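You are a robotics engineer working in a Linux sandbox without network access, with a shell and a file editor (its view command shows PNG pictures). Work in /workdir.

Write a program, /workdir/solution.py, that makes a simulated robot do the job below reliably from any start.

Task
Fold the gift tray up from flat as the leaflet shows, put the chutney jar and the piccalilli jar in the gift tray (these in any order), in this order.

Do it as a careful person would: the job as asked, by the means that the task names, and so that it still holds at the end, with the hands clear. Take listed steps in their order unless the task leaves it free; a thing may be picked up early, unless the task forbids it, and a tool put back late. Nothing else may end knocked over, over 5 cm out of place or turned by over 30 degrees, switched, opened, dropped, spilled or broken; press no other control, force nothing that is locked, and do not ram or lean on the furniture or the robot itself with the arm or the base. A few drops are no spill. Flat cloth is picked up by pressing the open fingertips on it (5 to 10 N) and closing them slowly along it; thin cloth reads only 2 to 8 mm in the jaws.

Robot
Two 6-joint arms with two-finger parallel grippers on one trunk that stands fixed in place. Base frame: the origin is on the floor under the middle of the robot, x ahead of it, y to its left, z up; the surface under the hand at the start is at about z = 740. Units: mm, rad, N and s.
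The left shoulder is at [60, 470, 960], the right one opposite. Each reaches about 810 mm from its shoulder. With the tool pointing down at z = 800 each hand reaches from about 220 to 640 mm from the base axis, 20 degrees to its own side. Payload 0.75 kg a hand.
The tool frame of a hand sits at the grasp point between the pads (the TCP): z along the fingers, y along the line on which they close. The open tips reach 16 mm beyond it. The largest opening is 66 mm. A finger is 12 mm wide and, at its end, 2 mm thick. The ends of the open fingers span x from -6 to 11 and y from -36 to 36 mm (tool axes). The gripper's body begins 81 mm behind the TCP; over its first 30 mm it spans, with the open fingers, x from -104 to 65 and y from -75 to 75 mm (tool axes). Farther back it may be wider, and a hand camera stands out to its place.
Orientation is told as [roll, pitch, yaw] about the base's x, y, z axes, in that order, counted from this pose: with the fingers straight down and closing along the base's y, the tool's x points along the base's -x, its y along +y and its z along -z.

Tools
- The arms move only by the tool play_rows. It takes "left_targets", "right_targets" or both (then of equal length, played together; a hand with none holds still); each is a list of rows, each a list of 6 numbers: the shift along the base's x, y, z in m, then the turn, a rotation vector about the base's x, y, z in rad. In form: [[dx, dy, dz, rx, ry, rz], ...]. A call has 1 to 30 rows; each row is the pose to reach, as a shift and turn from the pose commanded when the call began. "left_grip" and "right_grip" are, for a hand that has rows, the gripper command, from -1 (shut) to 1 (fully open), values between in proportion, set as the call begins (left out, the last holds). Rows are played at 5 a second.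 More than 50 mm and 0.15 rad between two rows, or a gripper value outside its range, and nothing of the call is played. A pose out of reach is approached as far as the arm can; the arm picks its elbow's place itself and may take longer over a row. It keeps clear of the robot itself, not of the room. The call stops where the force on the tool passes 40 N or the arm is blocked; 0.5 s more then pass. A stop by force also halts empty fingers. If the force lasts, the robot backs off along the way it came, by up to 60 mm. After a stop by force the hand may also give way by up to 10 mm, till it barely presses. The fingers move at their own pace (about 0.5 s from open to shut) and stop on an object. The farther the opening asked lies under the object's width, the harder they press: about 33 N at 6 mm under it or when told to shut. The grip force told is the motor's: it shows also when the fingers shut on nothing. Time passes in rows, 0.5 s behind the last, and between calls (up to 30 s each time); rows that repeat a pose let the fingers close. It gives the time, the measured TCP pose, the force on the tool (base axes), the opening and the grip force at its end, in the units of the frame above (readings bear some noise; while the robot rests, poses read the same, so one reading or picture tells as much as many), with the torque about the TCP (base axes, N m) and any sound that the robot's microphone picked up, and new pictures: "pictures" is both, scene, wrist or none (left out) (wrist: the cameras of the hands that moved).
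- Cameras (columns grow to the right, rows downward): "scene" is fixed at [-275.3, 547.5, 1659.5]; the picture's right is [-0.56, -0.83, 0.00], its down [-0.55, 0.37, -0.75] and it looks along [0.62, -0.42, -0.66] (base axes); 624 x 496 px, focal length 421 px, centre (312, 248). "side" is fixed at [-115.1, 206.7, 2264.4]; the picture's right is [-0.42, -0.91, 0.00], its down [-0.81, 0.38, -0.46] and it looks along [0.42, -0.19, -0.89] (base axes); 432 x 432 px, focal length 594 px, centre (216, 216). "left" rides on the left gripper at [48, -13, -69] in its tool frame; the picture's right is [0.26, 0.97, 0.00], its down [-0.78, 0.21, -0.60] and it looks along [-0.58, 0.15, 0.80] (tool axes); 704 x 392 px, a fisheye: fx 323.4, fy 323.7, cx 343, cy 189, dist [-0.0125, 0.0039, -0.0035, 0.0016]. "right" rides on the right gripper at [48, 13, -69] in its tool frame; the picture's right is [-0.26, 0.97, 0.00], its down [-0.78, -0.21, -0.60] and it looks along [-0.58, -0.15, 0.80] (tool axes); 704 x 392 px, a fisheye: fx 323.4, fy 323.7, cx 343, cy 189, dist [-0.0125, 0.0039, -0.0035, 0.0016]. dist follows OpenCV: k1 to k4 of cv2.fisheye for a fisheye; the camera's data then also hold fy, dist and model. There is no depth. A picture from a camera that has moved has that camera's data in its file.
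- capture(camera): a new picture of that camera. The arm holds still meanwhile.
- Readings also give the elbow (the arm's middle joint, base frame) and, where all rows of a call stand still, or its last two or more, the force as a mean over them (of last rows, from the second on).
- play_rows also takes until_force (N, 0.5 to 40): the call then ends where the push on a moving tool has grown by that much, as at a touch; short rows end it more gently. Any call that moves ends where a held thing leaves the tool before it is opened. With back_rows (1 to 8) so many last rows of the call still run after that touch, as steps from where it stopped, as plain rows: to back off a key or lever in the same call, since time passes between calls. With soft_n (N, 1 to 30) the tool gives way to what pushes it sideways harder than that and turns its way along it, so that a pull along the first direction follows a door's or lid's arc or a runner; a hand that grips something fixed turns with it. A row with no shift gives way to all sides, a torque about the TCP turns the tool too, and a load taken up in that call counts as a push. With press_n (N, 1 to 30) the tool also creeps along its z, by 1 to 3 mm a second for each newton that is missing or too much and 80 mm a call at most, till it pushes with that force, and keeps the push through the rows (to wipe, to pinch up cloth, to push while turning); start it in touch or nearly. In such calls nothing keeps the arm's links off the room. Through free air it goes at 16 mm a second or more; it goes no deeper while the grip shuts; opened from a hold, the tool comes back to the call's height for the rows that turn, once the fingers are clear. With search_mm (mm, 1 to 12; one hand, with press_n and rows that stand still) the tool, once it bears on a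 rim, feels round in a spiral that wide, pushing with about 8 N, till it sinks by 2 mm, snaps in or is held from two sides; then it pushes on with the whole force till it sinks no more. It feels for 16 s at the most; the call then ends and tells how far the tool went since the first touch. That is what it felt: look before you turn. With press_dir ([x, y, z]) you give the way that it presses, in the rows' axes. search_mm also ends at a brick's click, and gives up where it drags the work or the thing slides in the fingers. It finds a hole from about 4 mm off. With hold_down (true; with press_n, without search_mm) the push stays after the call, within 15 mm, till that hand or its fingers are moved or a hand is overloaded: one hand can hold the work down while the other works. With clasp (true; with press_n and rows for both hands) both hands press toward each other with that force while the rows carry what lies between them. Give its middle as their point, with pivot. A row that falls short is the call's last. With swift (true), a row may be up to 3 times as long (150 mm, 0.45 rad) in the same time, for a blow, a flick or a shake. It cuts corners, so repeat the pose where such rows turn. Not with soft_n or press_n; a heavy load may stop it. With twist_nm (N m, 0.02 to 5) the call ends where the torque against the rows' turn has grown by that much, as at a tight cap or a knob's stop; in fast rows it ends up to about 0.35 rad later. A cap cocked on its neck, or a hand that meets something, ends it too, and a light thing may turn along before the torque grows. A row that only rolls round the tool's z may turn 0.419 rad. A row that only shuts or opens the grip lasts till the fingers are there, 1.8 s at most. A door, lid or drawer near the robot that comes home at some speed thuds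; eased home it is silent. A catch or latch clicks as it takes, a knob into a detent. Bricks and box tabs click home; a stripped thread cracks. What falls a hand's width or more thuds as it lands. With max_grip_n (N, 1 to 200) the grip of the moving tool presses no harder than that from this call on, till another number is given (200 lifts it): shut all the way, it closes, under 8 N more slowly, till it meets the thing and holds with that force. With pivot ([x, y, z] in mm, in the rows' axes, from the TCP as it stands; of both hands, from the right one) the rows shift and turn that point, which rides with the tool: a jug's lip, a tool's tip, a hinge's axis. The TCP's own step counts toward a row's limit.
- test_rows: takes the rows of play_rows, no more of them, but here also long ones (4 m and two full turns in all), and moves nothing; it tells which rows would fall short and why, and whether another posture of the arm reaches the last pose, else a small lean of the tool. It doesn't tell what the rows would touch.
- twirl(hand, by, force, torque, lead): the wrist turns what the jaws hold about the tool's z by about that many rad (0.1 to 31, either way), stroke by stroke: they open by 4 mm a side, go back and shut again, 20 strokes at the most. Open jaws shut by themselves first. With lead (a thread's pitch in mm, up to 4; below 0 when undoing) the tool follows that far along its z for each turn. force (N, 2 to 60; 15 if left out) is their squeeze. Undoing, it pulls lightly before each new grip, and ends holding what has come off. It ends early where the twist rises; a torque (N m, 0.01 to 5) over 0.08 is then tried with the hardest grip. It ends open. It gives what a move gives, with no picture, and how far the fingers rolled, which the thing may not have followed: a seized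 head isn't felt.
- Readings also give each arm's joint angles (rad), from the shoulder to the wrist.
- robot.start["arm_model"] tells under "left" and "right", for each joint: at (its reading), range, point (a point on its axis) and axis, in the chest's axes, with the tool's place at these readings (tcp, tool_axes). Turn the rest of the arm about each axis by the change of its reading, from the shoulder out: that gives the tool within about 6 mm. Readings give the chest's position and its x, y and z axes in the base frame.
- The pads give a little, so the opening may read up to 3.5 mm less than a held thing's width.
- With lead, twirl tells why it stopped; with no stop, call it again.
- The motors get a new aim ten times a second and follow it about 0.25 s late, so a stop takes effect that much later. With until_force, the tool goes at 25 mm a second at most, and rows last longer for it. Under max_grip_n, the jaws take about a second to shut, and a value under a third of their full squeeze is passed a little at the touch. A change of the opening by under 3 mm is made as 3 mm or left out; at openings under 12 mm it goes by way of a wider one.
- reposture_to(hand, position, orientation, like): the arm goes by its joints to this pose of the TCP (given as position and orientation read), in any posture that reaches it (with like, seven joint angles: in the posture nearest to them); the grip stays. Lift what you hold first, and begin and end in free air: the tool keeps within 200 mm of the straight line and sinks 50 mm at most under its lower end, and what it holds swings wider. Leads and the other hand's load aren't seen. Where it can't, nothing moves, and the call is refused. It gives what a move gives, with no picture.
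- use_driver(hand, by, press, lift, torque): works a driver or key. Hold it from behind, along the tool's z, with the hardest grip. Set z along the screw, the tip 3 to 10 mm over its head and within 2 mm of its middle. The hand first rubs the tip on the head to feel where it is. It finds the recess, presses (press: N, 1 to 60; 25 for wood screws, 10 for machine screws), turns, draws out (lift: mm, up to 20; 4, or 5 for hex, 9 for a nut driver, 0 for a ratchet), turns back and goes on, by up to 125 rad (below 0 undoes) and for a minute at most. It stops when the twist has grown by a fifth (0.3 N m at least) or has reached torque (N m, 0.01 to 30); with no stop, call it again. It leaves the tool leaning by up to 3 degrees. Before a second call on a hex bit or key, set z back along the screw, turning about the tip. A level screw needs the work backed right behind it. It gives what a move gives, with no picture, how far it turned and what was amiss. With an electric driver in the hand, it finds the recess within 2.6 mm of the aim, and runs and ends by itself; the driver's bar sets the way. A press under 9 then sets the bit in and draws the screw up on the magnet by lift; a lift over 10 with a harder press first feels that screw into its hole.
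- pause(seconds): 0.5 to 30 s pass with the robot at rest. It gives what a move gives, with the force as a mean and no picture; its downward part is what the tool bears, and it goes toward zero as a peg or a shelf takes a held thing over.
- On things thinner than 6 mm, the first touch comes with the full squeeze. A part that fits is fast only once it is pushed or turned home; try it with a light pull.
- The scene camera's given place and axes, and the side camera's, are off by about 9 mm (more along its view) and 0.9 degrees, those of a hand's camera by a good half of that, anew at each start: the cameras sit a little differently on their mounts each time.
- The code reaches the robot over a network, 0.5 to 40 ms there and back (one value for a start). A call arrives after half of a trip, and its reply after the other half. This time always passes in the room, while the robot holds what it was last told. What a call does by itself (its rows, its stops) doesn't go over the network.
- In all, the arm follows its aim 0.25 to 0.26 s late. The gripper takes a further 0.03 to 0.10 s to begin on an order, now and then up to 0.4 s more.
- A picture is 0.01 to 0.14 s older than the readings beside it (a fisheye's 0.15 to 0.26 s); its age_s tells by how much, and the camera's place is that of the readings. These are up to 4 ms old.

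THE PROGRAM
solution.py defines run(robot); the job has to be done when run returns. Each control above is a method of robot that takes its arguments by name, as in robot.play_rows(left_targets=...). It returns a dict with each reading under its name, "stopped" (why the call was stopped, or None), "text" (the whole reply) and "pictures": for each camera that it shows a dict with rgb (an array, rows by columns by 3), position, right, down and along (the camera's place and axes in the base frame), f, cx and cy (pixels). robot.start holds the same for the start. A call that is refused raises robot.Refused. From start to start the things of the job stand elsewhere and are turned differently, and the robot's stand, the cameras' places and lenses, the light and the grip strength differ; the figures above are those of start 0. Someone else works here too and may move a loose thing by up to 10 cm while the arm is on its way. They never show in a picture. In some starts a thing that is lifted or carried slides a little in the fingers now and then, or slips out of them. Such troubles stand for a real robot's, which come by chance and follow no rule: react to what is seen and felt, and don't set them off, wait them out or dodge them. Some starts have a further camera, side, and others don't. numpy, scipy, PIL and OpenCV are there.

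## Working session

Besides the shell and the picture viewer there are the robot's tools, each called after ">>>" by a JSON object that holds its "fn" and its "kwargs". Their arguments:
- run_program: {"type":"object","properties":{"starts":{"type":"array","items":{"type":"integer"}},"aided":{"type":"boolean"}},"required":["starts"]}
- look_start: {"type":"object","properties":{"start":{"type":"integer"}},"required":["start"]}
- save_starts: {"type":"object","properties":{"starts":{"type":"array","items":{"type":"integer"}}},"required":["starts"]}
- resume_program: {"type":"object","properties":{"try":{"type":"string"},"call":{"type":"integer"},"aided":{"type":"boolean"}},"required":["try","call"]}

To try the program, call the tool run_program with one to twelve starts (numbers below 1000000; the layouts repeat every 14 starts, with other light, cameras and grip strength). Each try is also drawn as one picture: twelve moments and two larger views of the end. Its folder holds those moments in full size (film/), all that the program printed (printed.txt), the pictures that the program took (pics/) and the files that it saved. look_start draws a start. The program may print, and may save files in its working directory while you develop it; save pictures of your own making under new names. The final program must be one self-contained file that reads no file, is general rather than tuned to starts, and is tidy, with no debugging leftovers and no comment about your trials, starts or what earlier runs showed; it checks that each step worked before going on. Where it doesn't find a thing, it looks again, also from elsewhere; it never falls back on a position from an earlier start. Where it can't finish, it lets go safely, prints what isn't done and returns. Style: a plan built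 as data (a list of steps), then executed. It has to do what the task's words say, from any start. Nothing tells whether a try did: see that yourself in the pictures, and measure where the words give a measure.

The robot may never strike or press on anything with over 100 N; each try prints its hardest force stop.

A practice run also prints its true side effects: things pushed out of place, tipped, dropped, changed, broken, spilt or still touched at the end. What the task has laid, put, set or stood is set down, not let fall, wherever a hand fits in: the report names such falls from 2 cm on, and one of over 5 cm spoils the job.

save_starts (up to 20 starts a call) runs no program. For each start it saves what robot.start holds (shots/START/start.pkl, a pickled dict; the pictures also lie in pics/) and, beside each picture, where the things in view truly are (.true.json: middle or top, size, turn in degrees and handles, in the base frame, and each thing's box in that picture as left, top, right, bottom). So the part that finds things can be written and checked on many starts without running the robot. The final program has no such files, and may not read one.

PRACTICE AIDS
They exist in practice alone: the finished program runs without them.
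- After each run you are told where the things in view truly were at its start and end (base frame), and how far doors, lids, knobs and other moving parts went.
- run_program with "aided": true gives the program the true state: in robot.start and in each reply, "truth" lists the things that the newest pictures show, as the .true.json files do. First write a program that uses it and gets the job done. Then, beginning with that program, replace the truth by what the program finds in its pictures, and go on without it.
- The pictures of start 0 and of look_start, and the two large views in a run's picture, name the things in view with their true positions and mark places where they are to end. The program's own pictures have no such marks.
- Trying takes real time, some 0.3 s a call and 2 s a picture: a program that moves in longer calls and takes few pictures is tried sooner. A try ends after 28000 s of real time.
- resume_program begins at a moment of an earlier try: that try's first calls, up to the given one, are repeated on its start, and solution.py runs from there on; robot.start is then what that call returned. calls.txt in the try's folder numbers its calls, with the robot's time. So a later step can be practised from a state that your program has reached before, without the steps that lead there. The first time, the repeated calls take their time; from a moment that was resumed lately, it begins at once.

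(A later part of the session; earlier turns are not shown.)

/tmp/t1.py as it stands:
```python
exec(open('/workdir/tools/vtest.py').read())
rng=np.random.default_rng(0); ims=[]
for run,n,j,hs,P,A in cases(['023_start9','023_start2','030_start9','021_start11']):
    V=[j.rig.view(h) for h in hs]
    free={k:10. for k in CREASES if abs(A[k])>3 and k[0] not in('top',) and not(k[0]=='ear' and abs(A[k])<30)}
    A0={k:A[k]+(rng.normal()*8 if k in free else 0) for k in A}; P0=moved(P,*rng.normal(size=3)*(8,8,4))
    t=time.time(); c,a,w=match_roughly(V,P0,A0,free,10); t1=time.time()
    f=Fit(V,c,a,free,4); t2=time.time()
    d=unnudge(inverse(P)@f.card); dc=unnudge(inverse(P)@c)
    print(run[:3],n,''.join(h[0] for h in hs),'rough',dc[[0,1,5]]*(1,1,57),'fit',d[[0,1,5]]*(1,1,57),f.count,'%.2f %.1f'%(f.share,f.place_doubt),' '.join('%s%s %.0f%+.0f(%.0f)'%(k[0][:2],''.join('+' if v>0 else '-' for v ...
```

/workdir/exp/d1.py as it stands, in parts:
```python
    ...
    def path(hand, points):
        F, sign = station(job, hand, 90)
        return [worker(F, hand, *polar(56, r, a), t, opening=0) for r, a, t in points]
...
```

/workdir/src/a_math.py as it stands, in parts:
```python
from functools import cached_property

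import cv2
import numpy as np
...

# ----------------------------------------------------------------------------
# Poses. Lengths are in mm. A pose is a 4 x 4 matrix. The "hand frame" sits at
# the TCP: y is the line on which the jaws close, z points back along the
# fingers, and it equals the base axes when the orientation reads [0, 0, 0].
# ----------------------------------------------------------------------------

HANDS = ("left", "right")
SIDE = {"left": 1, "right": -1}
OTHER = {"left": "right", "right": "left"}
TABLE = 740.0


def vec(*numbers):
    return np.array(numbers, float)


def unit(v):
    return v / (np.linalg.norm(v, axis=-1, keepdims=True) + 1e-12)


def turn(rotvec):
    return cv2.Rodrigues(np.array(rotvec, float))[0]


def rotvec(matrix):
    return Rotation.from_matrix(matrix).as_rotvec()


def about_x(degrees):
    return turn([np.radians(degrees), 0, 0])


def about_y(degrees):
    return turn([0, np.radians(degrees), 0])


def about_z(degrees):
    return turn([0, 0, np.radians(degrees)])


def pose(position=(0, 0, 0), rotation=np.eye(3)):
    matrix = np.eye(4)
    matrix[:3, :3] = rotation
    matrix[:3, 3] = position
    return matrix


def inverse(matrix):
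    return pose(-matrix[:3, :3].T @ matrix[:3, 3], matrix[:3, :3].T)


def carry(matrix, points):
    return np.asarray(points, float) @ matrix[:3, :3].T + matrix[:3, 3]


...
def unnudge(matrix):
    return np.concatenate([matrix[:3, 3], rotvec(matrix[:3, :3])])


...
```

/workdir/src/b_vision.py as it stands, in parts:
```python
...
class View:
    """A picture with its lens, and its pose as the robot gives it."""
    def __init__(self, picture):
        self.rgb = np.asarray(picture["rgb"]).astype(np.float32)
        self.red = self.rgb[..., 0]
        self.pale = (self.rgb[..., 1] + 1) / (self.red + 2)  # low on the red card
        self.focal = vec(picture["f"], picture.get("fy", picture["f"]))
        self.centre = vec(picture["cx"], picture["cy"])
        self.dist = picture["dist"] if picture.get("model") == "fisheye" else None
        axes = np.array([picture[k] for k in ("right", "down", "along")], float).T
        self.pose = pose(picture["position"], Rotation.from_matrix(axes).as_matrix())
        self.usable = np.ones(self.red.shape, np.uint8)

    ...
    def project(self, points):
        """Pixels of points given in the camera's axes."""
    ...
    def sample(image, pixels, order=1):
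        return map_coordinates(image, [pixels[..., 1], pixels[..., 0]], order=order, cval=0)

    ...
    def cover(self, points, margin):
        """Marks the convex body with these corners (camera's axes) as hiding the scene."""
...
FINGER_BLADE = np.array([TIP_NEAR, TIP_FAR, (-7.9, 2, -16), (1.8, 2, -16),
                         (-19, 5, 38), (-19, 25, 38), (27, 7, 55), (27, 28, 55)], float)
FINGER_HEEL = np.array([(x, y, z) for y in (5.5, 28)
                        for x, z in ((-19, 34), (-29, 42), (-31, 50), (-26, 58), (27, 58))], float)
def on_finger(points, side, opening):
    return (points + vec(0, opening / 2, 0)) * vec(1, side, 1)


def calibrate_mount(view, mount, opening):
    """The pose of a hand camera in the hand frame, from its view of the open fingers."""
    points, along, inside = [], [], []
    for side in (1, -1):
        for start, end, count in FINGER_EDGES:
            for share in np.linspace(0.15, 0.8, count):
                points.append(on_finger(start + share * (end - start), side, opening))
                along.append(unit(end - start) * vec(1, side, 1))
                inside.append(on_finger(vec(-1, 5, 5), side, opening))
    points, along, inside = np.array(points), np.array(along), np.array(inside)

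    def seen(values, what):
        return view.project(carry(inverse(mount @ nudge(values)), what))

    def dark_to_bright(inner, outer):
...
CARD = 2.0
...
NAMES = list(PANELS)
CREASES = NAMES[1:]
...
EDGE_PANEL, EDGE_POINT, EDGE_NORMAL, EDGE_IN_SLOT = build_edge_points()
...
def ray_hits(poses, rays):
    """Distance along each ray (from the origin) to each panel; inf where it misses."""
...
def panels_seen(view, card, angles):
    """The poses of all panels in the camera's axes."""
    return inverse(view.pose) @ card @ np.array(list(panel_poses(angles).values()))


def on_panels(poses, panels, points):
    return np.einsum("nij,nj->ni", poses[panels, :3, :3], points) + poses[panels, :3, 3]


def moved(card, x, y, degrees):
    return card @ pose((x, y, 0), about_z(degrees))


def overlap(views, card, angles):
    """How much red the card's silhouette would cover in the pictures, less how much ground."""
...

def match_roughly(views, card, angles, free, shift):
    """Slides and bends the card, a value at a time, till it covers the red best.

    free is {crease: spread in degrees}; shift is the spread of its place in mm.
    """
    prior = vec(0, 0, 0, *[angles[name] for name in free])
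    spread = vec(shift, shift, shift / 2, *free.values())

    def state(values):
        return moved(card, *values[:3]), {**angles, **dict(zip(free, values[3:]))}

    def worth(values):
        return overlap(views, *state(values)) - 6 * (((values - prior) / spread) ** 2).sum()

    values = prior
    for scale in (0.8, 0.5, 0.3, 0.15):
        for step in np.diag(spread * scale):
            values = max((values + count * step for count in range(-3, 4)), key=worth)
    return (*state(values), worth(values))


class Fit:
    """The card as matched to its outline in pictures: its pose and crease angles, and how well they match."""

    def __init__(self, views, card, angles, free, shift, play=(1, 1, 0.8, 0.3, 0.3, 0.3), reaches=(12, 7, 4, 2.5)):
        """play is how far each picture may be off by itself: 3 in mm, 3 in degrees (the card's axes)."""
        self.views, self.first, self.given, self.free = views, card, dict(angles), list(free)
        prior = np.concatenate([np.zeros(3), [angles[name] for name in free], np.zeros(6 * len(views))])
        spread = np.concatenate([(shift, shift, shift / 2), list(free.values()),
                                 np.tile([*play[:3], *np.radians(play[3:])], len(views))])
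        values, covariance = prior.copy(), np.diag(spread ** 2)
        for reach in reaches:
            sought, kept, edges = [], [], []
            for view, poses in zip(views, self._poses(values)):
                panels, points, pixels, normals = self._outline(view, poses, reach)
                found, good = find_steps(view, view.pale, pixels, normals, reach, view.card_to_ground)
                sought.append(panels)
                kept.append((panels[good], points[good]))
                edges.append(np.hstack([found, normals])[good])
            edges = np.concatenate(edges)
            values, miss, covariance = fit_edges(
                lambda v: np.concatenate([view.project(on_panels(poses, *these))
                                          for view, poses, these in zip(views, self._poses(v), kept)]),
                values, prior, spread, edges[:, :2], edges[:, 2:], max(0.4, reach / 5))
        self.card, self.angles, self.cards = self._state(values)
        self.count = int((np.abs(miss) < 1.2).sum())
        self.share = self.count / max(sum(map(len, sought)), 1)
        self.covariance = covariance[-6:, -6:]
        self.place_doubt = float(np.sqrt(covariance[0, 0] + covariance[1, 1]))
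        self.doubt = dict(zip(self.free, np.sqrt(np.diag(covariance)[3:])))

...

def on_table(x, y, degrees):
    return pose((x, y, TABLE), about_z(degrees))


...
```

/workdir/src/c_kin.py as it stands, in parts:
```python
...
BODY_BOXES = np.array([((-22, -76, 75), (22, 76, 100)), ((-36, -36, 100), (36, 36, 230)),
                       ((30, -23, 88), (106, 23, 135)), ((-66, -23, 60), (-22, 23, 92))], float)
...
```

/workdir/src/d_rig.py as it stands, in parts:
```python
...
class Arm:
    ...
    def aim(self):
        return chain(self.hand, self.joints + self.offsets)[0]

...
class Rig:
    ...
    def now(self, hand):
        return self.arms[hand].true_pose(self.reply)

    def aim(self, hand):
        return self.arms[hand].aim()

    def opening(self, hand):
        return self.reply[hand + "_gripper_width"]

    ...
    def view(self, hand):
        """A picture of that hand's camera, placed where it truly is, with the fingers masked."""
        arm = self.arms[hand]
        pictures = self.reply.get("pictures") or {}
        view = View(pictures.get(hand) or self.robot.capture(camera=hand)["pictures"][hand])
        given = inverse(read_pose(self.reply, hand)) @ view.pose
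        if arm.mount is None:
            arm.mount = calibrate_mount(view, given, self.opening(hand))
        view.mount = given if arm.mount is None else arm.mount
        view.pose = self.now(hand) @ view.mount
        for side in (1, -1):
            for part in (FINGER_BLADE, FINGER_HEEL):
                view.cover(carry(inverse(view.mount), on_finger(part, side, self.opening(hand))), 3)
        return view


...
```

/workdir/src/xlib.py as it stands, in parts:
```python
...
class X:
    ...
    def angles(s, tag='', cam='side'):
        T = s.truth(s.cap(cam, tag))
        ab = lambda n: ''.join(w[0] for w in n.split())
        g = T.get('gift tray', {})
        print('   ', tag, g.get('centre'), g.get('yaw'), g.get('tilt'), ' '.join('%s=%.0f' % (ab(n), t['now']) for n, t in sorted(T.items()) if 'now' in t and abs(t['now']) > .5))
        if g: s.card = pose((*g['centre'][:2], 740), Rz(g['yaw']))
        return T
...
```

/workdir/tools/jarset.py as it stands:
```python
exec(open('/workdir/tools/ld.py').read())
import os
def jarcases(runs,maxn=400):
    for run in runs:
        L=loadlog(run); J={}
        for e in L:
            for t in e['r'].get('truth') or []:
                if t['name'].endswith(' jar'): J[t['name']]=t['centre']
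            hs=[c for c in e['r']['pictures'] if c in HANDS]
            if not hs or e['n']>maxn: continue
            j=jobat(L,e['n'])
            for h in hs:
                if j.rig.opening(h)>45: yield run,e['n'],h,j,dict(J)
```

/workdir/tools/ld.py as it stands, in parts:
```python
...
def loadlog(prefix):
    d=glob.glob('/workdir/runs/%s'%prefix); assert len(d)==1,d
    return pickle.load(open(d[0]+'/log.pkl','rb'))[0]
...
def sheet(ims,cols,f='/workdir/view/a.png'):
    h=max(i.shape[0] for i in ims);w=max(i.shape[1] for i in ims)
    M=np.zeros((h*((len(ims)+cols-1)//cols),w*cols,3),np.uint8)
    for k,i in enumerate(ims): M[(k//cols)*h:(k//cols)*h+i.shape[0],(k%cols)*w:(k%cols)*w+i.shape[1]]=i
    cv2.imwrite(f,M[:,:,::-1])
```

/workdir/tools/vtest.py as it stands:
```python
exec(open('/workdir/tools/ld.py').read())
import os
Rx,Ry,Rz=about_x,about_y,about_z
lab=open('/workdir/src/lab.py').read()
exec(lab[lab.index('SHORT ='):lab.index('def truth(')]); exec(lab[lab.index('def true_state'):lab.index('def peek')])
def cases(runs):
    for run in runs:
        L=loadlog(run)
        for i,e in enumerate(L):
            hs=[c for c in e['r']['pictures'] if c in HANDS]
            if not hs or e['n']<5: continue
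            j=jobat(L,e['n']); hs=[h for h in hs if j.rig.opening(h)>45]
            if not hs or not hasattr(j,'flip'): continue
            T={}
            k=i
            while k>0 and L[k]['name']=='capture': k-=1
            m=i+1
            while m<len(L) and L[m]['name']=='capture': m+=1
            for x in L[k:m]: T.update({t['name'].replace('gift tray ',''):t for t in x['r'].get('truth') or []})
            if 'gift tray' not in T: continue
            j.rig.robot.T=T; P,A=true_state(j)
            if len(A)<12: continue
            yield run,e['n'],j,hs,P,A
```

View /workdir/view/a.png

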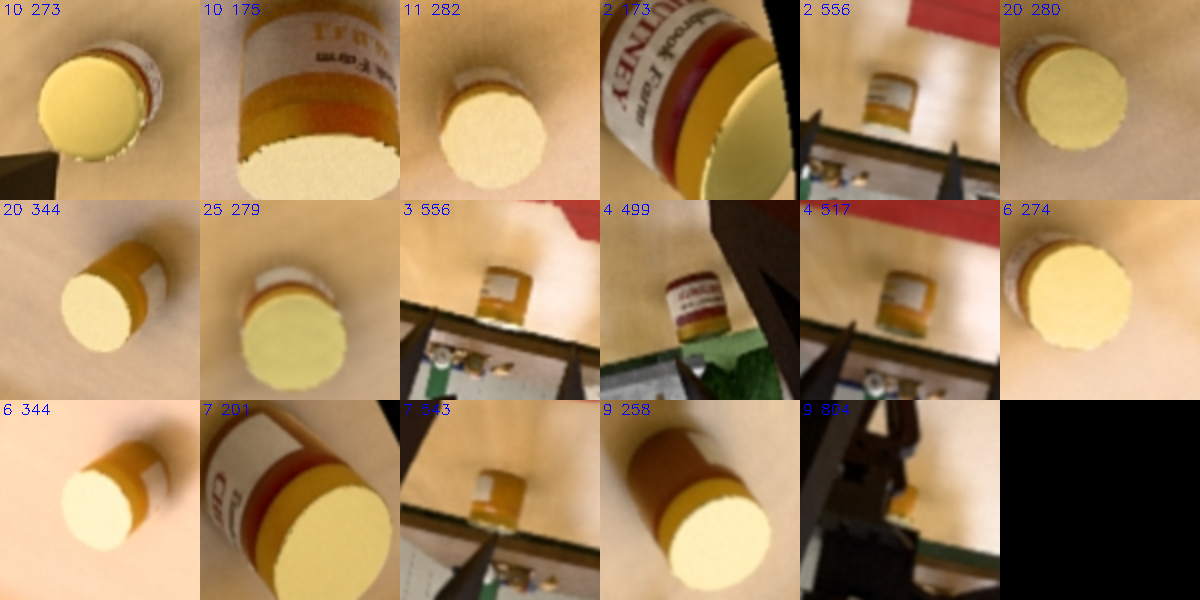

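```bash
cd /workdir && python3 - <<'E'
s=open('src/b_vision.py').read()
i=s.index('def match_roughly'); j=s.index('class Fit:')
s=s[:i]+'''def match_roughly(views, card, angles, free, shift):
    """Slides and bends the card, by a search of drawn guesses, till it covers the red best.

    free is {crease: spread in degrees}; shift is the spread of its place in mm.
    """
    prior = vec(0, 0, 0, *[angles[name] for name in free])
    spread = vec(shift, shift, shift / 2, *free.values())

    def state(guess):
        values = prior + spread * guess
        return moved(card, *values[:3]), {**angles, **dict(zip(free, values[3:]))}

    draw = np.random.default_rng(0)
    middle, cloud = np.zeros(len(prior)), np.eye(len(prior))
    for _ in range(16):
        guesses = draw.multivariate_normal(middle, cloud, 30 + int(shift))
        worth = [overlap(views, *state(guess)) - 6 * guess @ guess for guess in guesses]
        best = guesses[np.argsort(worth)[-8:]]
        cloud = 0.5 * cloud + 0.5 * (best - middle).T @ (best - middle) / len(best)
        middle = best.mean(0)
    return state(middle)


'''+s[j:]
s=s.replace("reaches=(12, 7, 4, 2.5)","reaches=(16, 10, 6, 4, 2.5)")
s=s.replace('''        self.focal =''','''        self.tone = np.log(self.rgb + 12)
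        self.focal =''')
i=s.index('def on_table(')
s=s[:i]+'''def ear_angle(views, cards, angles, ear):
    """The ear's angle at which its free edges lie best on edges in the pictures, red on red as they mostly are."""
    chosen = (EDGE_PANEL == NAMES.index(ear)) & (EDGE_NORMAL @ vec(ear[1], ear[2], 0) > 0.5)
    panels, points = EDGE_PANEL[chosen], EDGE_POINT[chosen]
    along = np.cross(EDGE_NORMAL[chosen], (0, 0, 1))
    panels, points, along = (np.concatenate(three) for three in zip(*[(panels, points + step * along, along)
                                                                     for step in (-1.8, 0, 1.8)]))
    choices, worth = np.arange(-24, 130, 1.5), []
    for angle in choices:
        total = 0.0
        for view, card in zip(views, cards):
            poses = panels_seen(view, card, {**angles, ear: angle})
            placed = on_panels(poses, panels, points)
            pixels = view.project(placed)
            normals = unit(view.project(on_panels(poses, panels, points + along)) - pixels)[:, ::-1] * (1, -1)
            reach = np.linalg.norm(placed, axis=1)
            clear = ray_hits(poses, unit(placed)).min(1) > reach - 3
            across = normals * (1.2 + view.focal[0] * CARD / 2 / reach)[:, None]
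            before, on, after = (np.stack([view.sample(view.tone[..., channel], pixels + step * across)
                                           for channel in (0, 1)], 1) for step in (-1, 0, 1))
            contrast = np.linalg.norm(before - on, axis=1) + np.linalg.norm(after - on, axis=1)
            clear &= view.sample(view.usable, pixels, 0) > 0
            total += (clear * (np.minimum(contrast, 1.0) - 0.3)).sum()
        worth.append(total / len(points))
    worth = np.convolve(worth, (0.25, 0.5, 0.25), "same")
    ear_angle.worth = choices, worth
    return choices[np.argmax(worth)]


'''+s[i:]
s+='''

# ----------------------------------------------------------------------------
# The jars: 43 mm wide, 45 mm high, under a gold lid
# ----------------------------------------------------------------------------

JAR_RADIUS, JAR_HEIGHT = 21.5, 45.0


def find_lids(view, low, high, cell=2.0, height=JAR_HEIGHT):
    """The lids of upright jars between the corners low and high, best first: (x, y, score from 0 to 1)."""
    pad = int(32 / cell)
    xs, ys = (np.arange(a - pad * cell, b + pad * cell, cell) for a, b in zip(low, high))
    grid = np.stack([*np.meshgrid(xs, ys, indexing="ij"), np.full((len(xs), len(ys)), TABLE + height)], -1)
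    placed = carry(inverse(view.pose), grid)
    pixels = view.project(placed).astype(np.float32)
    rgb = cv2.remap(cv2.GaussianBlur(view.rgb, (0, 0), 0.8), pixels, None, cv2.INTER_LINEAR)
    known = cv2.remap(view.usable, pixels, None, cv2.INTER_NEAREST) * (rgb[..., 0] > 20)
    known *= view.pose[2, 3] - grid[..., 2] > 0.42 * np.linalg.norm(placed, axis=-1)
    tone = np.log(rgb + 12)
    yellow = tone @ vec(-1, 1.6, -0.6)
    layers = np.dstack([tone, yellow, known]).astype(np.float32)

    def ring(radius):
        ways = [about_z(degrees)[:2, 0] * radius / cell + pad for degrees in range(0, 360, 15)]
        return np.array([layers[i:i + len(xs) - 2 * pad, j:j + len(ys) - 2 * pad] for i, j in np.rint(ways).astype(int)])

    core, inner, outer, around = ring(9), ring(JAR_RADIUS - 2.5), ring(JAR_RADIUS + 2.5), ring(30)
    seen = inner[..., 4] * outer[..., 4]
    step = np.linalg.norm((inner - outer)[..., :4] * (1, 1, 1, 2), axis=-1)
    drift = np.linalg.norm((inner - core)[..., :4] * (1, 1, 1, 2), axis=-1)
    edge = (seen * (step - 0.5 * drift) / (step + 0.5 * drift + 0.05)).mean(0)
    golden = np.minimum(core[..., 3].mean(0), inner[..., 3].mean(0)) - np.percentile(around[..., 3], 35, axis=0)
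    score = edge * np.clip(golden / 0.04, 0, 1) * (core[..., 0].min(0) > np.log(90))
    lids = []
    while len(lids) < 3 and score.max() > 0.1:
        i, j = np.unravel_index(np.argmax(score), score.shape)
        near = np.zeros(score.shape)
        cv2.circle(near, (int(j), int(i)), int(35 / cell), 1, -1)
        weight = near * np.maximum(score - 0.7 * score[i, j], 0)
        lids.append((*np.tensordot(weight, grid[pad:-pad, pad:-pad, :2], 2) / weight.sum(), score[i, j]))
        score = score * (1 - near)
    return lids
'''
open('src/b_vision.py','w').write(s)
d=open('src/d_rig.py').read()
d=d.replace('''        for side in (1, -1):
            for part in (FINGER_BLADE, FINGER_HEEL):
                view.cover(carry(inverse(view.mount), on_finger(part, side, self.opening(hand))), 3)
        return view''','''        for which in HANDS:
            parts = [on_finger(part, side, self.opening(which)) for part in (FINGER_BLADE, FINGER_HEEL) for side in (1, -1)]
            if which != hand:
                parts += [np.array(list(product(*box.T))) for box in BODY_BOXES]
            for part in parts:
                view.cover(carry(inverse(view.pose) @ self.now(which), part), 3)
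        return view''')
d=d.replace("placed where it truly is, with the fingers masked","placed where it truly is, with the grippers masked")
open('src/d_rig.py','w').write(d)
a=open('src/a_math.py').read()
a=a.replace('from functools import cached_property\n','from functools import cached_property\nfrom itertools import product\n')
open('src/a_math.py','w').write(a)
E
sed -i 's/c,a,w=match_roughly/c,a=match_roughly/' /tmp/t1.py
cat > /tmp/t3.py <<'E'
exec(open('/workdir/tools/vtest.py').read())
rng=np.random.default_rng(0); ims=[]; E=[]
for run,n,j,hs,P,A in cases(['023_start9','030_start9','021_start11','021_start2','017_start11','017_start25','029_start9']):
    if min(A['wall',1],A['wall',-1])<60: continue
    V=[j.rig.view(h) for h in hs]
    free={k:10. for k in CREASES if abs(A[k])>3 and k[0] not in('top',) and not(k[0]=='ear' and abs(A[k])<30)}
    A0={k:A[k]+(rng.normal()*8 if k in free else 0) for k in A}; P0=moved(P,*rng.normal(size=3)*(8,8,4))
    t=time.time(); c,a=match_roughly(V,P0,A0,free,10); t1=time.time()
    f=Fit(V,c,a,free,4); t2=time.time()
    d=unnudge(inverse(P)@f.card); dc=unnudge(inverse(P)@c)
    o=[]
    for k in CREASES:
        if k[0]=='ear':
            e=ear_angle(V,f.cards,f.angles,k); o.append('%.0f%+.0f(%.2f)'%(A[k],e-A[k],ear_angle.worth[1].max()))
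    print(run[:3],n,''.join(h[0] for h in hs),'fit',d[[0,1,5]]*(1,1,57),f.count,'%.2f %.1f'%(f.share,f.place_doubt),*o,'%.1f'%(time.time()-t))
E
python3 /tmp/t3.py 2>&1 | cut -c1-200
```

```text
023 101 rl fit [ 0.1 -0.1 -0.3] 234 0.94 1.0 -8+5(0.18) -8+1(1.40) -8+6(0.17) -8+1(1.38) 0.6
023 103 rl fit [-0.2  0.6 -0.2] 161 0.91 1.0 -8+2(0.39) -8+1(0.70) -8+2(0.37) -8+1(1.18) 0.6
023 117 rl fit [ 2.  -0.2 -0.2] 186 0.93 1.1 -8+2(0.47) -8+2(1.17) -8+2(0.38) -8+1(0.70) 0.6
023 135 r fit [-0.2 -0.5  0.4] 84 0.98 1.4 -8+135(0.14) -8+1(0.47) -8+11(0.10) -8+1(0.70) 0.4
023 151 l fit [ 1.4 -0.2  0.1] 85 0.90 1.4 -8+2(0.31) -8-1(0.70) -9-15(0.00) 8+107(0.05) 0.4
030 131 r fit [-0.4 -0.9  0.2] 108 1.00 1.4 -8+74(0.20) -8+1(0.70) -8+11(0.09) -8+1(0.70) 0.4
030 152 l fit [ 0.6  0.6 -0.3] 97 0.97 1.4 -8+2(0.14) -8+1(0.70) 88-5(0.21) 95+1(0.64) 0.4
030 177 l fit [ 0.7 -0.2 -0.3] 65 0.84 1.5 93+1(0.28) 92+1(0.54) 87-111(0.00) 94+32(0.02) 0.4
030 192 r fit [-1.1 -0.5 -0.2] 78 0.93 1.6 93-117(0.00) 92+5(0.24) 87-111(0.00) 94+2(0.49) 0.4
030 196 r fit [-0.5  1.9  0.3] 49 0.80 2.8 93-117(0.00) 92-65(0.50) 87-111(0.00) 94-69(0.42) 0.4
030 222 rl fit [ 1.1  1.4 -0.3] 195 0.81 1.1 93-2(0.35) 92+1(0.73) 88-71(0.17) 89-77(0.20) 0.7
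030 228 l fit [-1.1 -1.6 -0.3] 69 0.93 1.7 93+3(0.18) 92+1(0.40) 88-112(0.00) 89-39(0.41) 0.4
030 232 l fit [-0.5 -1.4  0.4] 46 0.77 2.8 93-117(0.00) 92-1(0.47) 88-112(0.00) 89-90(0.33) 0.4
030 259 rl fit [-0.4  0.3 -0.5] 169 0.80 1.1 89-76(0.17) 89+2(0.47) 87+40(0.24) 89-2(0.35) 0.7
021 64 rl fit [-0.8  1.  -0.2] 202 0.95 1.0 -13+73(0.05) -15-1(1.06) -13+4(0.09) -15-1(1.25) 0.6
021 66 rl fit [-0.4  1.1 -0.1] 159 0.91 1.1 -13+3(0.47) -15+0(0.70) -13+25(0.00) -15-1(1.04) 0.6
021 74 rl fit [-0.1  0.8 -0.4] 144 0.86 1.1 -13+43(0.13) -15-1(0.62) -13+3(0.35) -15+0(0.69) 0.6
021 86 r fit [-0.5  0.6  0.2] 85 0.92 1.4 -13+139(0.02) -15-4(0.46) -13+16(0.04) -15+0(0.70) 0.4
021 102 l fit [-0.6  0.3  0. ] 55 0.96 1.5 -13+24(0.01) -15-1(0.48) 3+108(0.01) 80+1(0.30) 0.4
021 114 rl fit [ 0.7 -0.1  0.1] 155 0.92 1.1 80+2(0.55) 80+1(0.52) 3+6(0.27) 80+1(1.16) 0.6
021 120 r fit [0.7 0.6 0.1] 64 0.97 1.5 80-104(0.00) 80-100(0.20) 3+15(0.06) 80+1(0.21) 0.4
021 122 r fit [0.1 2.2 0.8] 43 0.80 1.4 80+50(0.01) 80-19(0.12) 3+0(0.46) 80+1(0.51) 0.4
021 124 r fit [-0.1  1.3  0.1] 50 0.83 1.8 80-104(0.00) 80-74(0.34) 3+24(0.07) 80+1(0.27) 0.4
021 132 l fit [ 0.8  1.  -0.2] 84 0.79 1.5 79+0(0.66) 80+1(0.59) 3+2(0.70) 80-0(0.19) 0.4
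021 146 rl fit [-0.1  1.1 -0.3] 153 0.85 1.1 79+0(0.60) 80-1(0.57) 3+4(0.30) 78+1(0.91) 0.6
021 100 rl fit [ 0.2  0.4 -0.1] 188 0.86 1.0 -13+1(1.16) -13+62(0.05) -13+2(1.18) -13+4(0.11) 0.6
021 102 rl fit [-0.4  0.2 -0.2] 154 0.93 1.1 -13-1(0.86) -13-11(0.00) -13+1(0.67) -13+1(0.64) 0.6
021 110 rl fit [-0.1  0.3 -0.3] 152 0.94 1.1 -13+1(0.68) -13+1(0.55) -13-2(0.99) -13+32(0.15) 0.6
021 122 r fit [ 0.2 -0.  -0.2] 76 0.87 1.4 -13+1(0.70) -13+13(0.11) -13-1(0.52) -13-11(0.00) 0.4
021 138 l fit [-0.   0.9 -0.4] 66 0.97 1.5 81+0(0.36) 4+72(0.06) -13+1(0.43) -13+14(0.10) 0.4
021 150 rl fit [-0.1  0.8 -0.4] 168 0.88 1.1 81+0(0.95) 4+6(0.28) 81+0(0.66) 79+1(0.52) 0.6
021 156 r fit [ 0.1 -0.3  0.1] 49 0.79 1.6 81-39(0.24) 4+53(0.04) 81-102(0.28) 79-103(0.00) 0.4
021 158 r fit [ 0.4 -1.9  0.3] 35 0.66 1.5 81+0(0.47) 4+2(0.44) 81-48(0.06) 79-103(0.00) 0.4
021 160 r fit [ 1.2 -1.1 -0. ] 43 1.00 1.8 81+0(0.27) 4+102(0.06) 81-99(0.36) 79-103(0.00) 0.4
021 168 l fit [-0.7 -0.6 -0.5] 87 0.76 1.5 81-1(0.21) 4+1(0.70) 81+0(0.47) 79+1(0.51) 0.5
021 182 rl fit [0.7 0.  0.1] 214 0.90 1.1 80+1(0.85) 4-5(0.64) 81+0(0.66) 79+1(0.53) 1.0
029 175 r fit [-0.  -0.7 -0.4] 75 0.89 1.7 82-106(0.00) 79-37(0.48) 78-102(0.00) 81+2(0.49) 0.6
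029 179 r fit [ 0.8  0.8 -0.3] 45 0.76 2.8 82-106(0.00) 79-42(0.47) 78-102(0.00) 81+0(0.54) 0.5
029 206 rl fit [ 0.3  0.5 -0.7] 181 0.78 1.1 64-1(0.57) 79-1(0.90) 80-46(0.17) 81-1(0.39) 1.0
029 212 l fit [-1.7 -2.  -0.1] 85 0.84 1.6 64+2(0.25) 79+2(0.43) 78-102(0.00) 81-40(0.47) 0.6
029 216 l fit [-4.3 -4.6  0.5] 70 0.91 2.3 65-89(0.00) 79-50(0.52) 79-103(0.00) 81-48(0.28) 0.6
029 242 rl fit [-0.2  0.4  0.1] 187 0.87 1.1 65+1(0.52) 79+0(0.87) 78+39(0.23) 84-76(0.31) 1.0
```

```bash
cd /workdir && cat > /tmp/t4.py <<'E'
exec(open('/workdir/tools/jarset.py').read())
runs=[r for r in sorted(os.listdir('/workdir/runs')) if os.path.exists('/workdir/runs/%s/log.pkl'%r) and '012'<r<'024']
seen=set(); hits=[]; false=[]; miss=[]
for run,n,h,j,J in jarcases(runs,30):
    key=(run.split('_')[1],h,tuple(np.round(j.rig.aim(h)[:3,3]/30)))
    if key in seen or len(J)<2: continue
    seen.add(key); v=j.rig.view(h); t=time.time()
    lids=find_lids(v,(200,-600),(760,600),2.5); dt=time.time()-t
    for x,y,sc in lids:
        d=min((vec(x,y)-c[:2] for c in J.values()),key=np.linalg.norm)
        (hits if np.linalg.norm(d)<(25 if n>4 else 45) else false).append((run[4:],n,h[0],round(sc,2),np.round(d) if np.linalg.norm(d)<45 else (round(x),round(y))))
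    for k,c in J.items():
        q=carry(inverse(v.pose),vec(*c[:2],785)); p=v.project(q)
        if q[2]>50 and 30<p[0]<670 and 25<p[1]<360 and v.usable[int(p[1]),int(p[0])] and (v.pose[2,3]-785)/np.linalg.norm(q)>.5 and not any(np.hypot(x-c[0],y-c[1])<45 for x,y,_ in lids): miss.append((run,n,h,k,p.round()))
print(len(seen),dt); print('hits',*hits,sep='\n'); print('false',sorted(false,key=lambda f:-f[3])[:10]); print('miss',miss)
E
python3 /tmp/t4.py 2>&1 | sed 's/np.float64//g; s/array//g' | cut -c1-900
```

```text
150 0.4275074005126953
hits
('start11', 1, 'l', (0.77), ([  6., -10.]))
('start11', 2, 'l', (0.67), ([ 0., -2.]))
('start6', 1, 'r', (0.56), ([-9.,  8.]))
('start6', 1, 'l', (0.56), ([-12., -10.]))
('start6', 2, 'r', (0.39), ([9., 5.]))
('start20', 1, 'r', (0.61), ([-9.,  9.]))
('start20', 1, 'l', (0.51), ([-12., -11.]))
('start20', 2, 'r', (0.41), ([6., 6.]))
('start25', 1, 'l', (0.78), ([  6., -10.]))
('start25', 2, 'l', (0.78), ([ 0., -2.]))
('start10', 6, 'l', (0.55), ([0., 3.]))
('start7', 1, 'l', (0.8), ([-6., 15.]))
('start7', 2, 'l', (0.75), ([ 0., -3.]))
('start7', 6, 'r', (0.32), ([-1., -5.]))
('start11', 13, 'l', (0.5), ([-3.,  3.]))
('start9', 1, 'l', (0.36), ([-3., 10.]))
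('start9', 24, 'l', (0.74), ([-0., -2.]))
('start9', 25, 'l', (0.76), ([ 0., -2.]))
false [('start10', 1, 'r', (0.55), (669, -114)), ('start20', 1, 'r', (0.54), (604, -19)), ('start25', 1, 'r', (0.52), (247, -20)), ('start6', 1, 'r', (0.49), (601, -21)), ('start6', 28, 'l', (0.48), (224, 28)), ('start25', 1, 'r', (0.48), (636, -26)), ('start11', 1, 'l', (0.47), (744, 115)), ('start3', 1, 'r', (0.47), (695, -35)), ('start20', 1, 'r', (0.47), (459, -202)), ('start20', 6, 'r', (0.47), (465, -201))]
miss []
```

```bash
cd /workdir && python3 - <<'E'
s=open('src/b_vision.py').read()
s=s.replace('''    yellow = tone @ vec(-1, 1.6, -0.6)
''','''    yellow = tone @ vec(-1, 1.6, -0.6)
    wood = (view.pale > 0.55) & (view.red > 100)
    yellow[rgb[..., 1] < 0.55 * rgb[..., 0]] = np.median(view.tone[wood] @ vec(-1, 1.6, -0.6))
''')
s=s.replace('''    edge = (seen * (step - 0.5 * drift) / (step + 0.5 * drift + 0.05)).mean(0)
''','''    edge = np.sort(seen * (step - 0.5 * drift) / (step + 0.5 * drift + 0.05), axis=0)[3:16].mean(0)
''')
s=s.replace("(core[..., 0].min(0) > np.log(90))","(core[..., 0].min(0) > np.log(90))\n    score *= (core[..., 0] - core[..., 2]).mean(0) > 0.12")
open('src/b_vision.py','w').write(s)
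t=open('/tmp/t4.py').read()
t=t.replace("        (hits if","        if np.linalg.norm(d)>45: FP.append((sc,cv2.getRectSubPix(pic(v),(120,120),tuple(map(float,v.project(carry(inverse(v.pose),(x,y,785))))))))\n        (hits if").replace("seen=set();","FP=[]; seen=set();")
t+="\nFP.sort(key=lambda f:-f[0]); sheet([f[1] for f in FP[:12]],6)\n"
t=t.replace("print('hits',*hits,sep='\\n')","print('hits',[(h[3]) for h in hits])")
open('/tmp/t4.py','w').write(t)
E
python3 /tmp/t4.py 2>&1 | sed 's/np.float64//g; s/array//g' | cut -c1-900
```

```text
150 0.39725255966186523
hits [(0.74), (0.68), (0.51), (0.5), (0.34), (0.15), (0.57), (0.48), (0.19), (0.77), (0.77), (0.16), (0.49), (0.8), (0.75), (0.2), (0.4), (0.75), (0.75)]
false [('start9', 1, 'l', (0.42), (519, -3)), ('start6', 1, 'r', (0.4), (605, -144)), ('start11', 5, 'l', (0.4), (632, -33)), ('start2', 1, 'r', (0.4), (536, -97)), ('start2', 1, 'r', (0.4), (541, 91)), ('start3', 1, 'r', (0.39), (510, -61)), ('start7', 1, 'r', (0.37), (510, 0)), ('start11', 21, 'r', (0.37), (452, 5)), ('start2', 1, 'r', (0.36), (490, -146)), ('start2', 1, 'l', (0.36), (518, 154))]
miss []
```

View /workdir/view/a.png

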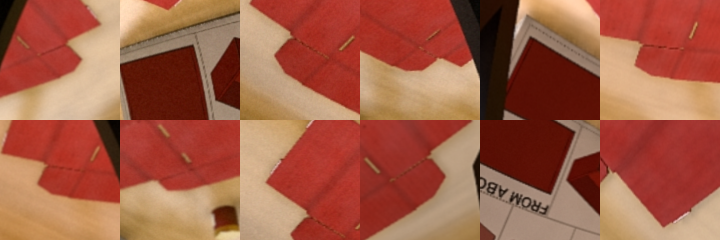

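```bash
cd /workdir && python3 - <<'E'
s=open('src/b_vision.py').read()
s=s.replace("    score *= (core[..., 0] - core[..., 2]).mean(0) > 0.12","    score *= ((core[..., 0] - core[..., 2]).mean(0) > 0.12) & ((core[..., 0] - core[..., 1]).max(0) < 0.33)")
open('src/b_vision.py','w').write(s)
E
python3 /tmp/t4.py 2>&1 | sed 's/np.float64//g; s/array//g' | cut -c1-900
python3 - <<'E'
exec(open('/workdir/tools/ld.py').read())
# table extent, from the side/scene cameras
ims=[]
for s in range(14):
    st=pickle.load(open('/workdir/shots/%d/start.pkl'%s,'rb')); acc=None
    xs=np.arange(1100,100,-5.); ys=np.arange(800,-800,-5.)
    g=np.stack([*np.meshgrid(xs,ys,indexing='ij'),np.full((len(xs),len(ys)),740.)],-1)
    for c in ('scene','side'):
        v=View(st['pictures'][c]); p=v.project(carry(inverse(v.pose),g)).astype(np.float32)
        im=cv2.remap(v.rgb,p,None,cv2.INTER_LINEAR); acc=im if acc is None else np.maximum(acc,im)
    im=acc.astype(np.uint8)
    for y in (-500,-400,400,500): cv2.line(im,(int((800-y)/5),0),(int((800-y)/5),200),(0,0,255),1)
    cv2.line(im,(0,100),(320,100),(0,0,255),1); cv2.putText(im,str(s),(2,14),0,.5,(255,255,0),1); ims.append(im)
sheet(ims,4)
E
```

```text
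150 0.44533348083496094
hits [(0.74), (0.68), (0.51), (0.5), (0.34), (0.57), (0.48), (0.19), (0.77), (0.77), (0.16), (0.49), (0.8), (0.75), (0.2), (0.4), (0.11), (0.75), (0.75)]
false [('start4', 1, 'l', (0.35), (220, -2)), ('start11', 28, 'l', (0.34), (568, 208)), ('start6', 28, 'l', (0.33), (224, 28)), ('start20', 2, 'r', (0.33), (212, -35)), ('start20', 6, 'r', (0.33), (214, -21)), ('start9', 24, 'r', (0.32), (239, 18)), ('start11', 2, 'r', (0.31), (241, -59)), ('start11', 12, 'r', (0.31), (501, -160)), ('start11', 12, 'r', (0.31), (544, -86)), ('start25', 1, 'r', (0.31), (580, -22))]
miss []
```

View /workdir/view/a.png

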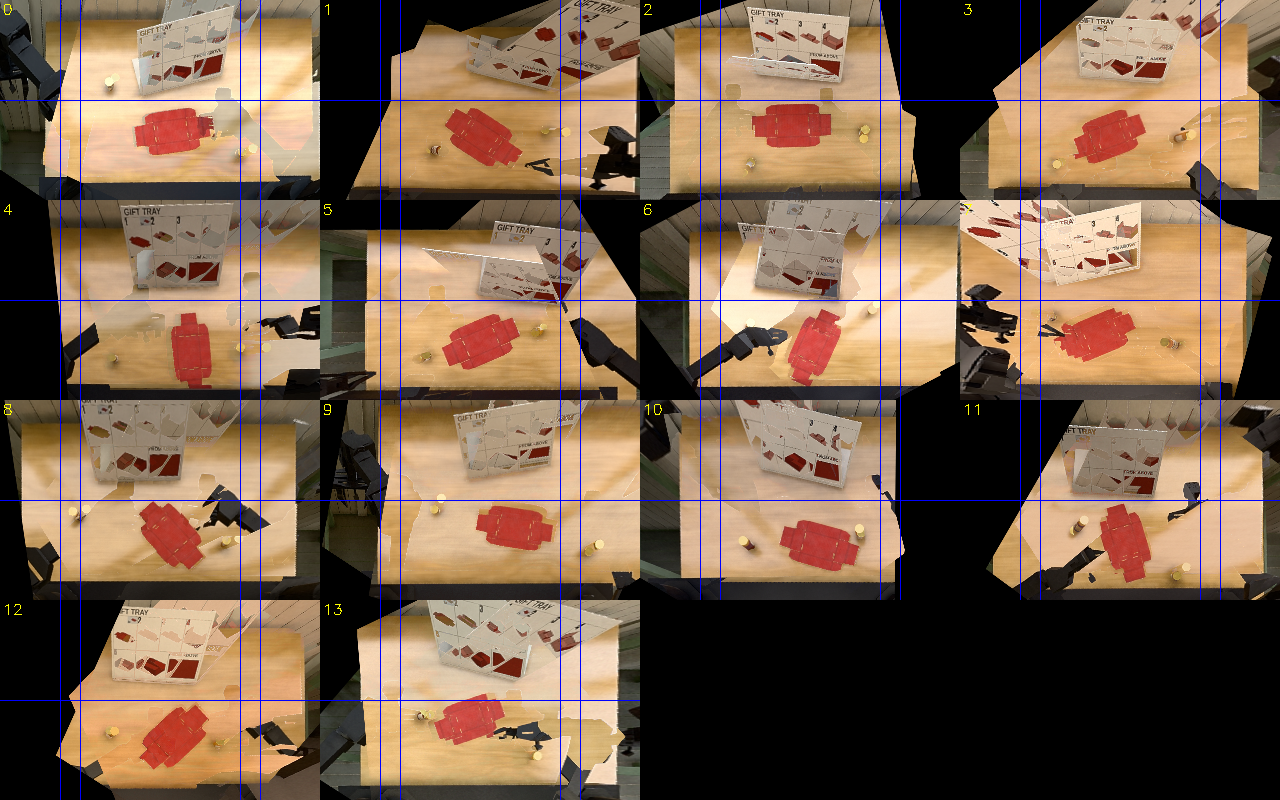

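```bash
cd /workdir
grep -h -A7 "down [lr] " runs/023_start9/out.txt runs/021_start11/out.txt | grep "down\|shut\|t-" | cut -c1-120 | head -60; python3 - <<'E'
exec(open('/workdir/tools/ld.py').read())
L=loadlog('032_start9')
for e in L:
    if 'click' in e['r'].get('text',''): print(e['n'],[k for k in e['r']], e['r']['text'][-300:])
print([k for k in [e for e in L if e['name']=='capture'][0]['r']], [e for e in L if e['name']=='capture'][0]['r']['text'][:300])
st=pickle.load(open('/workdir/shots/0/start.pkl','rb')); print([j['range'] for j in st['arm_model']['left']['joints']] if 'joints' in st['arm_model']['left'] else st['arm_model']['left'])
import glob,collections
c=collections.Counter()
for r in glob.glob('/workdir/runs/*/log.pkl'):
    try:
        for e in pickle.load(open(r,'rb'))[0]:
            if e['r'].get('stopped'): c[e['r']['stopped'][:70]]+=1
    except Exception as x: pass
print(c)
E
```

```text
   27 down r out [111.7 -50.7   0.2] in [ 46.3 -51.4   2. ] w 65.5 g 0 F [-9.  4. 18.] 
   28 shut r out [109.5 -50.9   0.7] in [ 47.9 -51.6   1.9] w 61.6 g 8 F [-7.  3. 12.] 
   29 t-13 r out [106.7 -50.5  16.3] in [ 47.5 -51.3   2.1] w 60.9 g 8 F [ 9. -5. 21.] 
   33 shut r out [110.2 -50.3   0.7] in [ 48.6 -51.5   1.9] w 61.6 g 9 F [-5.  2. 11.] 
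   34 t-34 r out [ 95.5 -49.7  35. ] in [ 47.  -50.6   3. ] w 58.1 g 8 F [15. -6. 24.] 
   41 down l out [112.7 -51.6  -0. ] in [ 47.3 -52.3   1.2] w 65.5 g 0 F [-6. -2. 21.] 
   42 shut l out [109.6 -51.6   0.1] in [ 49.1 -52.3   1.1] w 60.5 g 8 F [-4. -2. 14.] 
   43 t-13 l out [107.  -51.6  15.9] in [ 48.9 -52.2   1.8] w 59.8 g 9 F [13.  7. 23.] 
   47 shut l out [110.6 -51.3   0.1] in [ 50.8 -52.4   1.3] w 59.8 g 8 F [-2. -2. 13.] 
   48 t-34 l out [ 85.8 -50.8  27.6] in [ 46.6 -50.6   2.5] w 46.5 g 0 F [ 6.  2. 18.] 
   54 down l out [111.5 -51.   -0.1] in [ 47.2 -51.8   1.3] w 64.4 g 0 F [-8. -4. 19.] 
   55 shut l out [109.8 -50.7   0.2] in [ 52.8 -51.5   1.5] w 57.0 g 8 F [-1. -1. 13.] 
   56 t-13 l out [105.3 -50.4  14.7] in [ 51.3 -50.8   1.6] w 55.6 g 9 F [12.  6. 24.] 
   60 shut l out [107.5 -50.2   0.2] in [ 53.3 -51.    1.5] w 54.2 g 8 F [-4. -3. 13.] 
   61 t-32 l out [ 90.1 -47.8  28.8] in [ 46.4 -47.7   2.4] w 51.1 g 8 F [ 2. -1. 22.] 
   105 down r out [196.   -1.7   0. ] in [129.9  -2.3   1.5] w 66.1 g 0 F [-5.  3. 18.] 
   106 shut r out [192.8  -1.3   0.3] in [130.5  -2.1   1.5] w 62.3 g 8 F [-6.  3. 10.] 
   107 t-13 r out [190.1  -1.2  16.7] in [130.3  -2.    2. ] w 61.6 g 8 F [ 7. -6. 19.] 
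   111 shut r out [193.3  -0.8   0.2] in [133.5  -2.4   1.5] w 59.8 g 8 F [-2.  2.  9.] 
   112 t-36 r out [178.2  -0.2  35.1] in [132.4  -1.2   3. ] w 56.0 g 8 F [13. -8. 24.] 
   119 down l out [196.7  -1.7   0.9] in [130.9  -2.    2.3] w 65.8 g 0 F [-4. -2. 25.] 
   120 shut l out [193.9  -1.5   1.1] in [136.2  -2.4   2.4] w 57.7 g 7 F [ 0.  1. 14.] 
   121 t-13 l out [191.5  -1.2  15.9] in [135.6  -1.8   2.6] w 57.4 g 8 F [12.  8. 24.] 
   125 shut l out [192.6  -0.5   1. ] in [134.9  -1.7   2.3] w 57.7 g 8 F [-3. -3. 14.] 
   126 t-36 l out [178.5  -0.   34.6] in [133.3  -0.4   3.4] w 54.9 g 9 F [12.  6. 24.] 
   15 down r out [112.7 -50.2   0.7] in [ 46.8 -50.6   2.1] w 65.9 g 0 F [-8.  4. 21.] 
   16 shut r out [110.1 -50.3   0.9] in [ 49.1 -51.    2.2] w 61.0 g 12 F [-5.  3. 22.] 
   17 t-35 r out [ 97.  -50.7  34.5] in [ 49.  -51.1   2.5] w 57.7 g 12 F [15. -6. 30.] 
   23 down l out [111.7 -49.4   0.4] in [ 45.9 -50.1   2.3] w 65.9 g 0 F [-9. -4. 23.] 
   24 shut l out [109.1 -49.6   0.4] in [ 48.1 -50.4   2.2] w 61.0 g 12 F [-8. -2. 22.] 
   25 t-30 l out [ 98.8 -49.7  31.5] in [ 47.8 -50.4   3.4] w 58.2 g 11 F [16.  5. 28.] 
   68 down r out [199.7  -1.4   1.3] in [133.8  -2.3   2.4] w 65.9 g 1 F [-2.  1. 24.] 
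   69 shut r out [194.6  -2.1   1.1] in [135.9  -3.1   2.5] w 58.7 g 12 F [-5.  1. 22.] 
   70 t-40 r out [179.5  -2.5  36.4] in [136.5  -3.    3. ] w 54.5 g 11 F [13. -4. 31.] 
   76 down l out [199.6  -1.2   0.4] in [133.8  -2.    1.9] w 65.9 g 1 F [-5. -4. 21.] 
   77 shut l out [194.7  -1.4   0.2] in [135.9  -2.4   1.8] w 58.9 g 11 F [-5. -4. 19.] 
   78 t-40 l out [179.5  -1.3  35.6] in [137.3  -1.6   3.1] w 53.3 g 11 F [12.  2. 28.] 
254 ['stopped', 'text', 'time', 'left_position', 'left_orientation', 'left_contact_force', 'left_mean force', 'left_ft_torque', 'left_gripper_width', 'left_grasp_force', 'left_joint angles', 'left_elbow', 'right_position', 'right_orientation', 'right_contact_force', 'right_mean force', 'right_ft_torque', 'right_gripper_width', 'right_grasp_force', 'right_joint angles', 'right_elbow', "left joints allow a turn about the tool's z of", 'chest position', 'chest axes', 'heard', 'truth', 'pictures'] ight_joint angles: [0.895, 0.724, 0.0, 1.566, 0.375, 0.604, 0.567]
right_elbow: [212.0, -279.8, 1145.0]
left joints allow a turn about the tool's z of: [3.84, -2.094]
chest position: [-0.1, -0.0, 960.0]
chest axes: [[1.0, 0.0, 0.0001], [0.0, 1.0, -0.0001], [-0.0001, 0.0001, 1.0]]
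heard: click, click
['stopped', 'text', 'taken', 'truth', 'pictures'] taken
{'at': [-0.60092, 0.03613, 0.0, 1.65998, -0.00035, 1.47428, -0.59917], 'range': [[-3.05433, 3.05433], [-1.81514, 1.22173], [0.0, 0.0], [0.03491, 3.10669], [-3.05433, 3.05433], [-1.8326, 2.19911], [-3.05433, 3.05433]], 'point': [[60.0, 470.0, -48.0], [60.0, 470.0, 0.0], [60.0, 470.0, 0.0], [118.0, 509.8, 297.6], [281.7, 622.0, 272.6], [363.5, 678.1, 260.1], [361.0, 676.4, 155.4]], 'axis': [[0.0, 0.0, -1.0], [-0.5654, 0.8248, 0.0], [0.0, 0.0, 0.0], [-0.5654, 0.8248, 0.0], [-0.8183, -0.561, 0.125], [-0.5654, 0.8248, 0.0004], [0.024, 0.016, 0.9996]], 'slides': [False, False, False, False, False, False, False], 'tcp': [358.8, 674.9, 60.5], 'tool_axes': [[-0.9997, -0.0023, 0.0233], [-0.0027, 0.9999, -0.016], [-0.0233, -0.016, -0.9996]]}
Counter({'stopped in row 3 (right hand): the force on the tool passed its limit ': 6, 'stopped in row 10 (right hand): the force on the tool passed its limit': 4, 'stopped in row 2 (left hand): the force on the tool passed its limit a': 4, 'stopped in row 9 (right hand): the force on the tool passed its limit ': 2, 'stopped in row 8 (left hand): the force on the tool passed its limit a': 2, 'stopped in row 1 (right hand): the force on the tool passed its limit ': 2, 'stopped in row 2 (right hand): the force on the tool passed its limit ': 2, 'stopped in row 2 (right hand): the held thing left the tool; the comma': 1, 'stopped in row 11 (right hand): the force on the tool passed its limit': 1, 'stopped in row 18 (left hand): the force on the tool passed its limit ': 1, 'stopped in row 3 (left hand): the force on the tool passed its limit a': 1, 'stopped in row 7 (left hand): the force on the tool passed its limit a': 1, 'stopped in row 2 (left hand): the held thing left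 the tool; the comman': 1, 'stopped in row 9 (left hand): the force on the tool passed its limit a': 1, 'stopped in row 4 (right hand): the held thing left the tool; the comma': 1, 'stopped in row 5 (right hand): the force on the tool passed its limit ': 1, 'stopped in row 3 (right hand): the held thing left the tool; the comma': 1, 'stopped in row 4 (right hand): the force on the tool passed its limit ': 1, 'stopped in row 7 (right hand): the force on the tool passed its limit ': 1})
```

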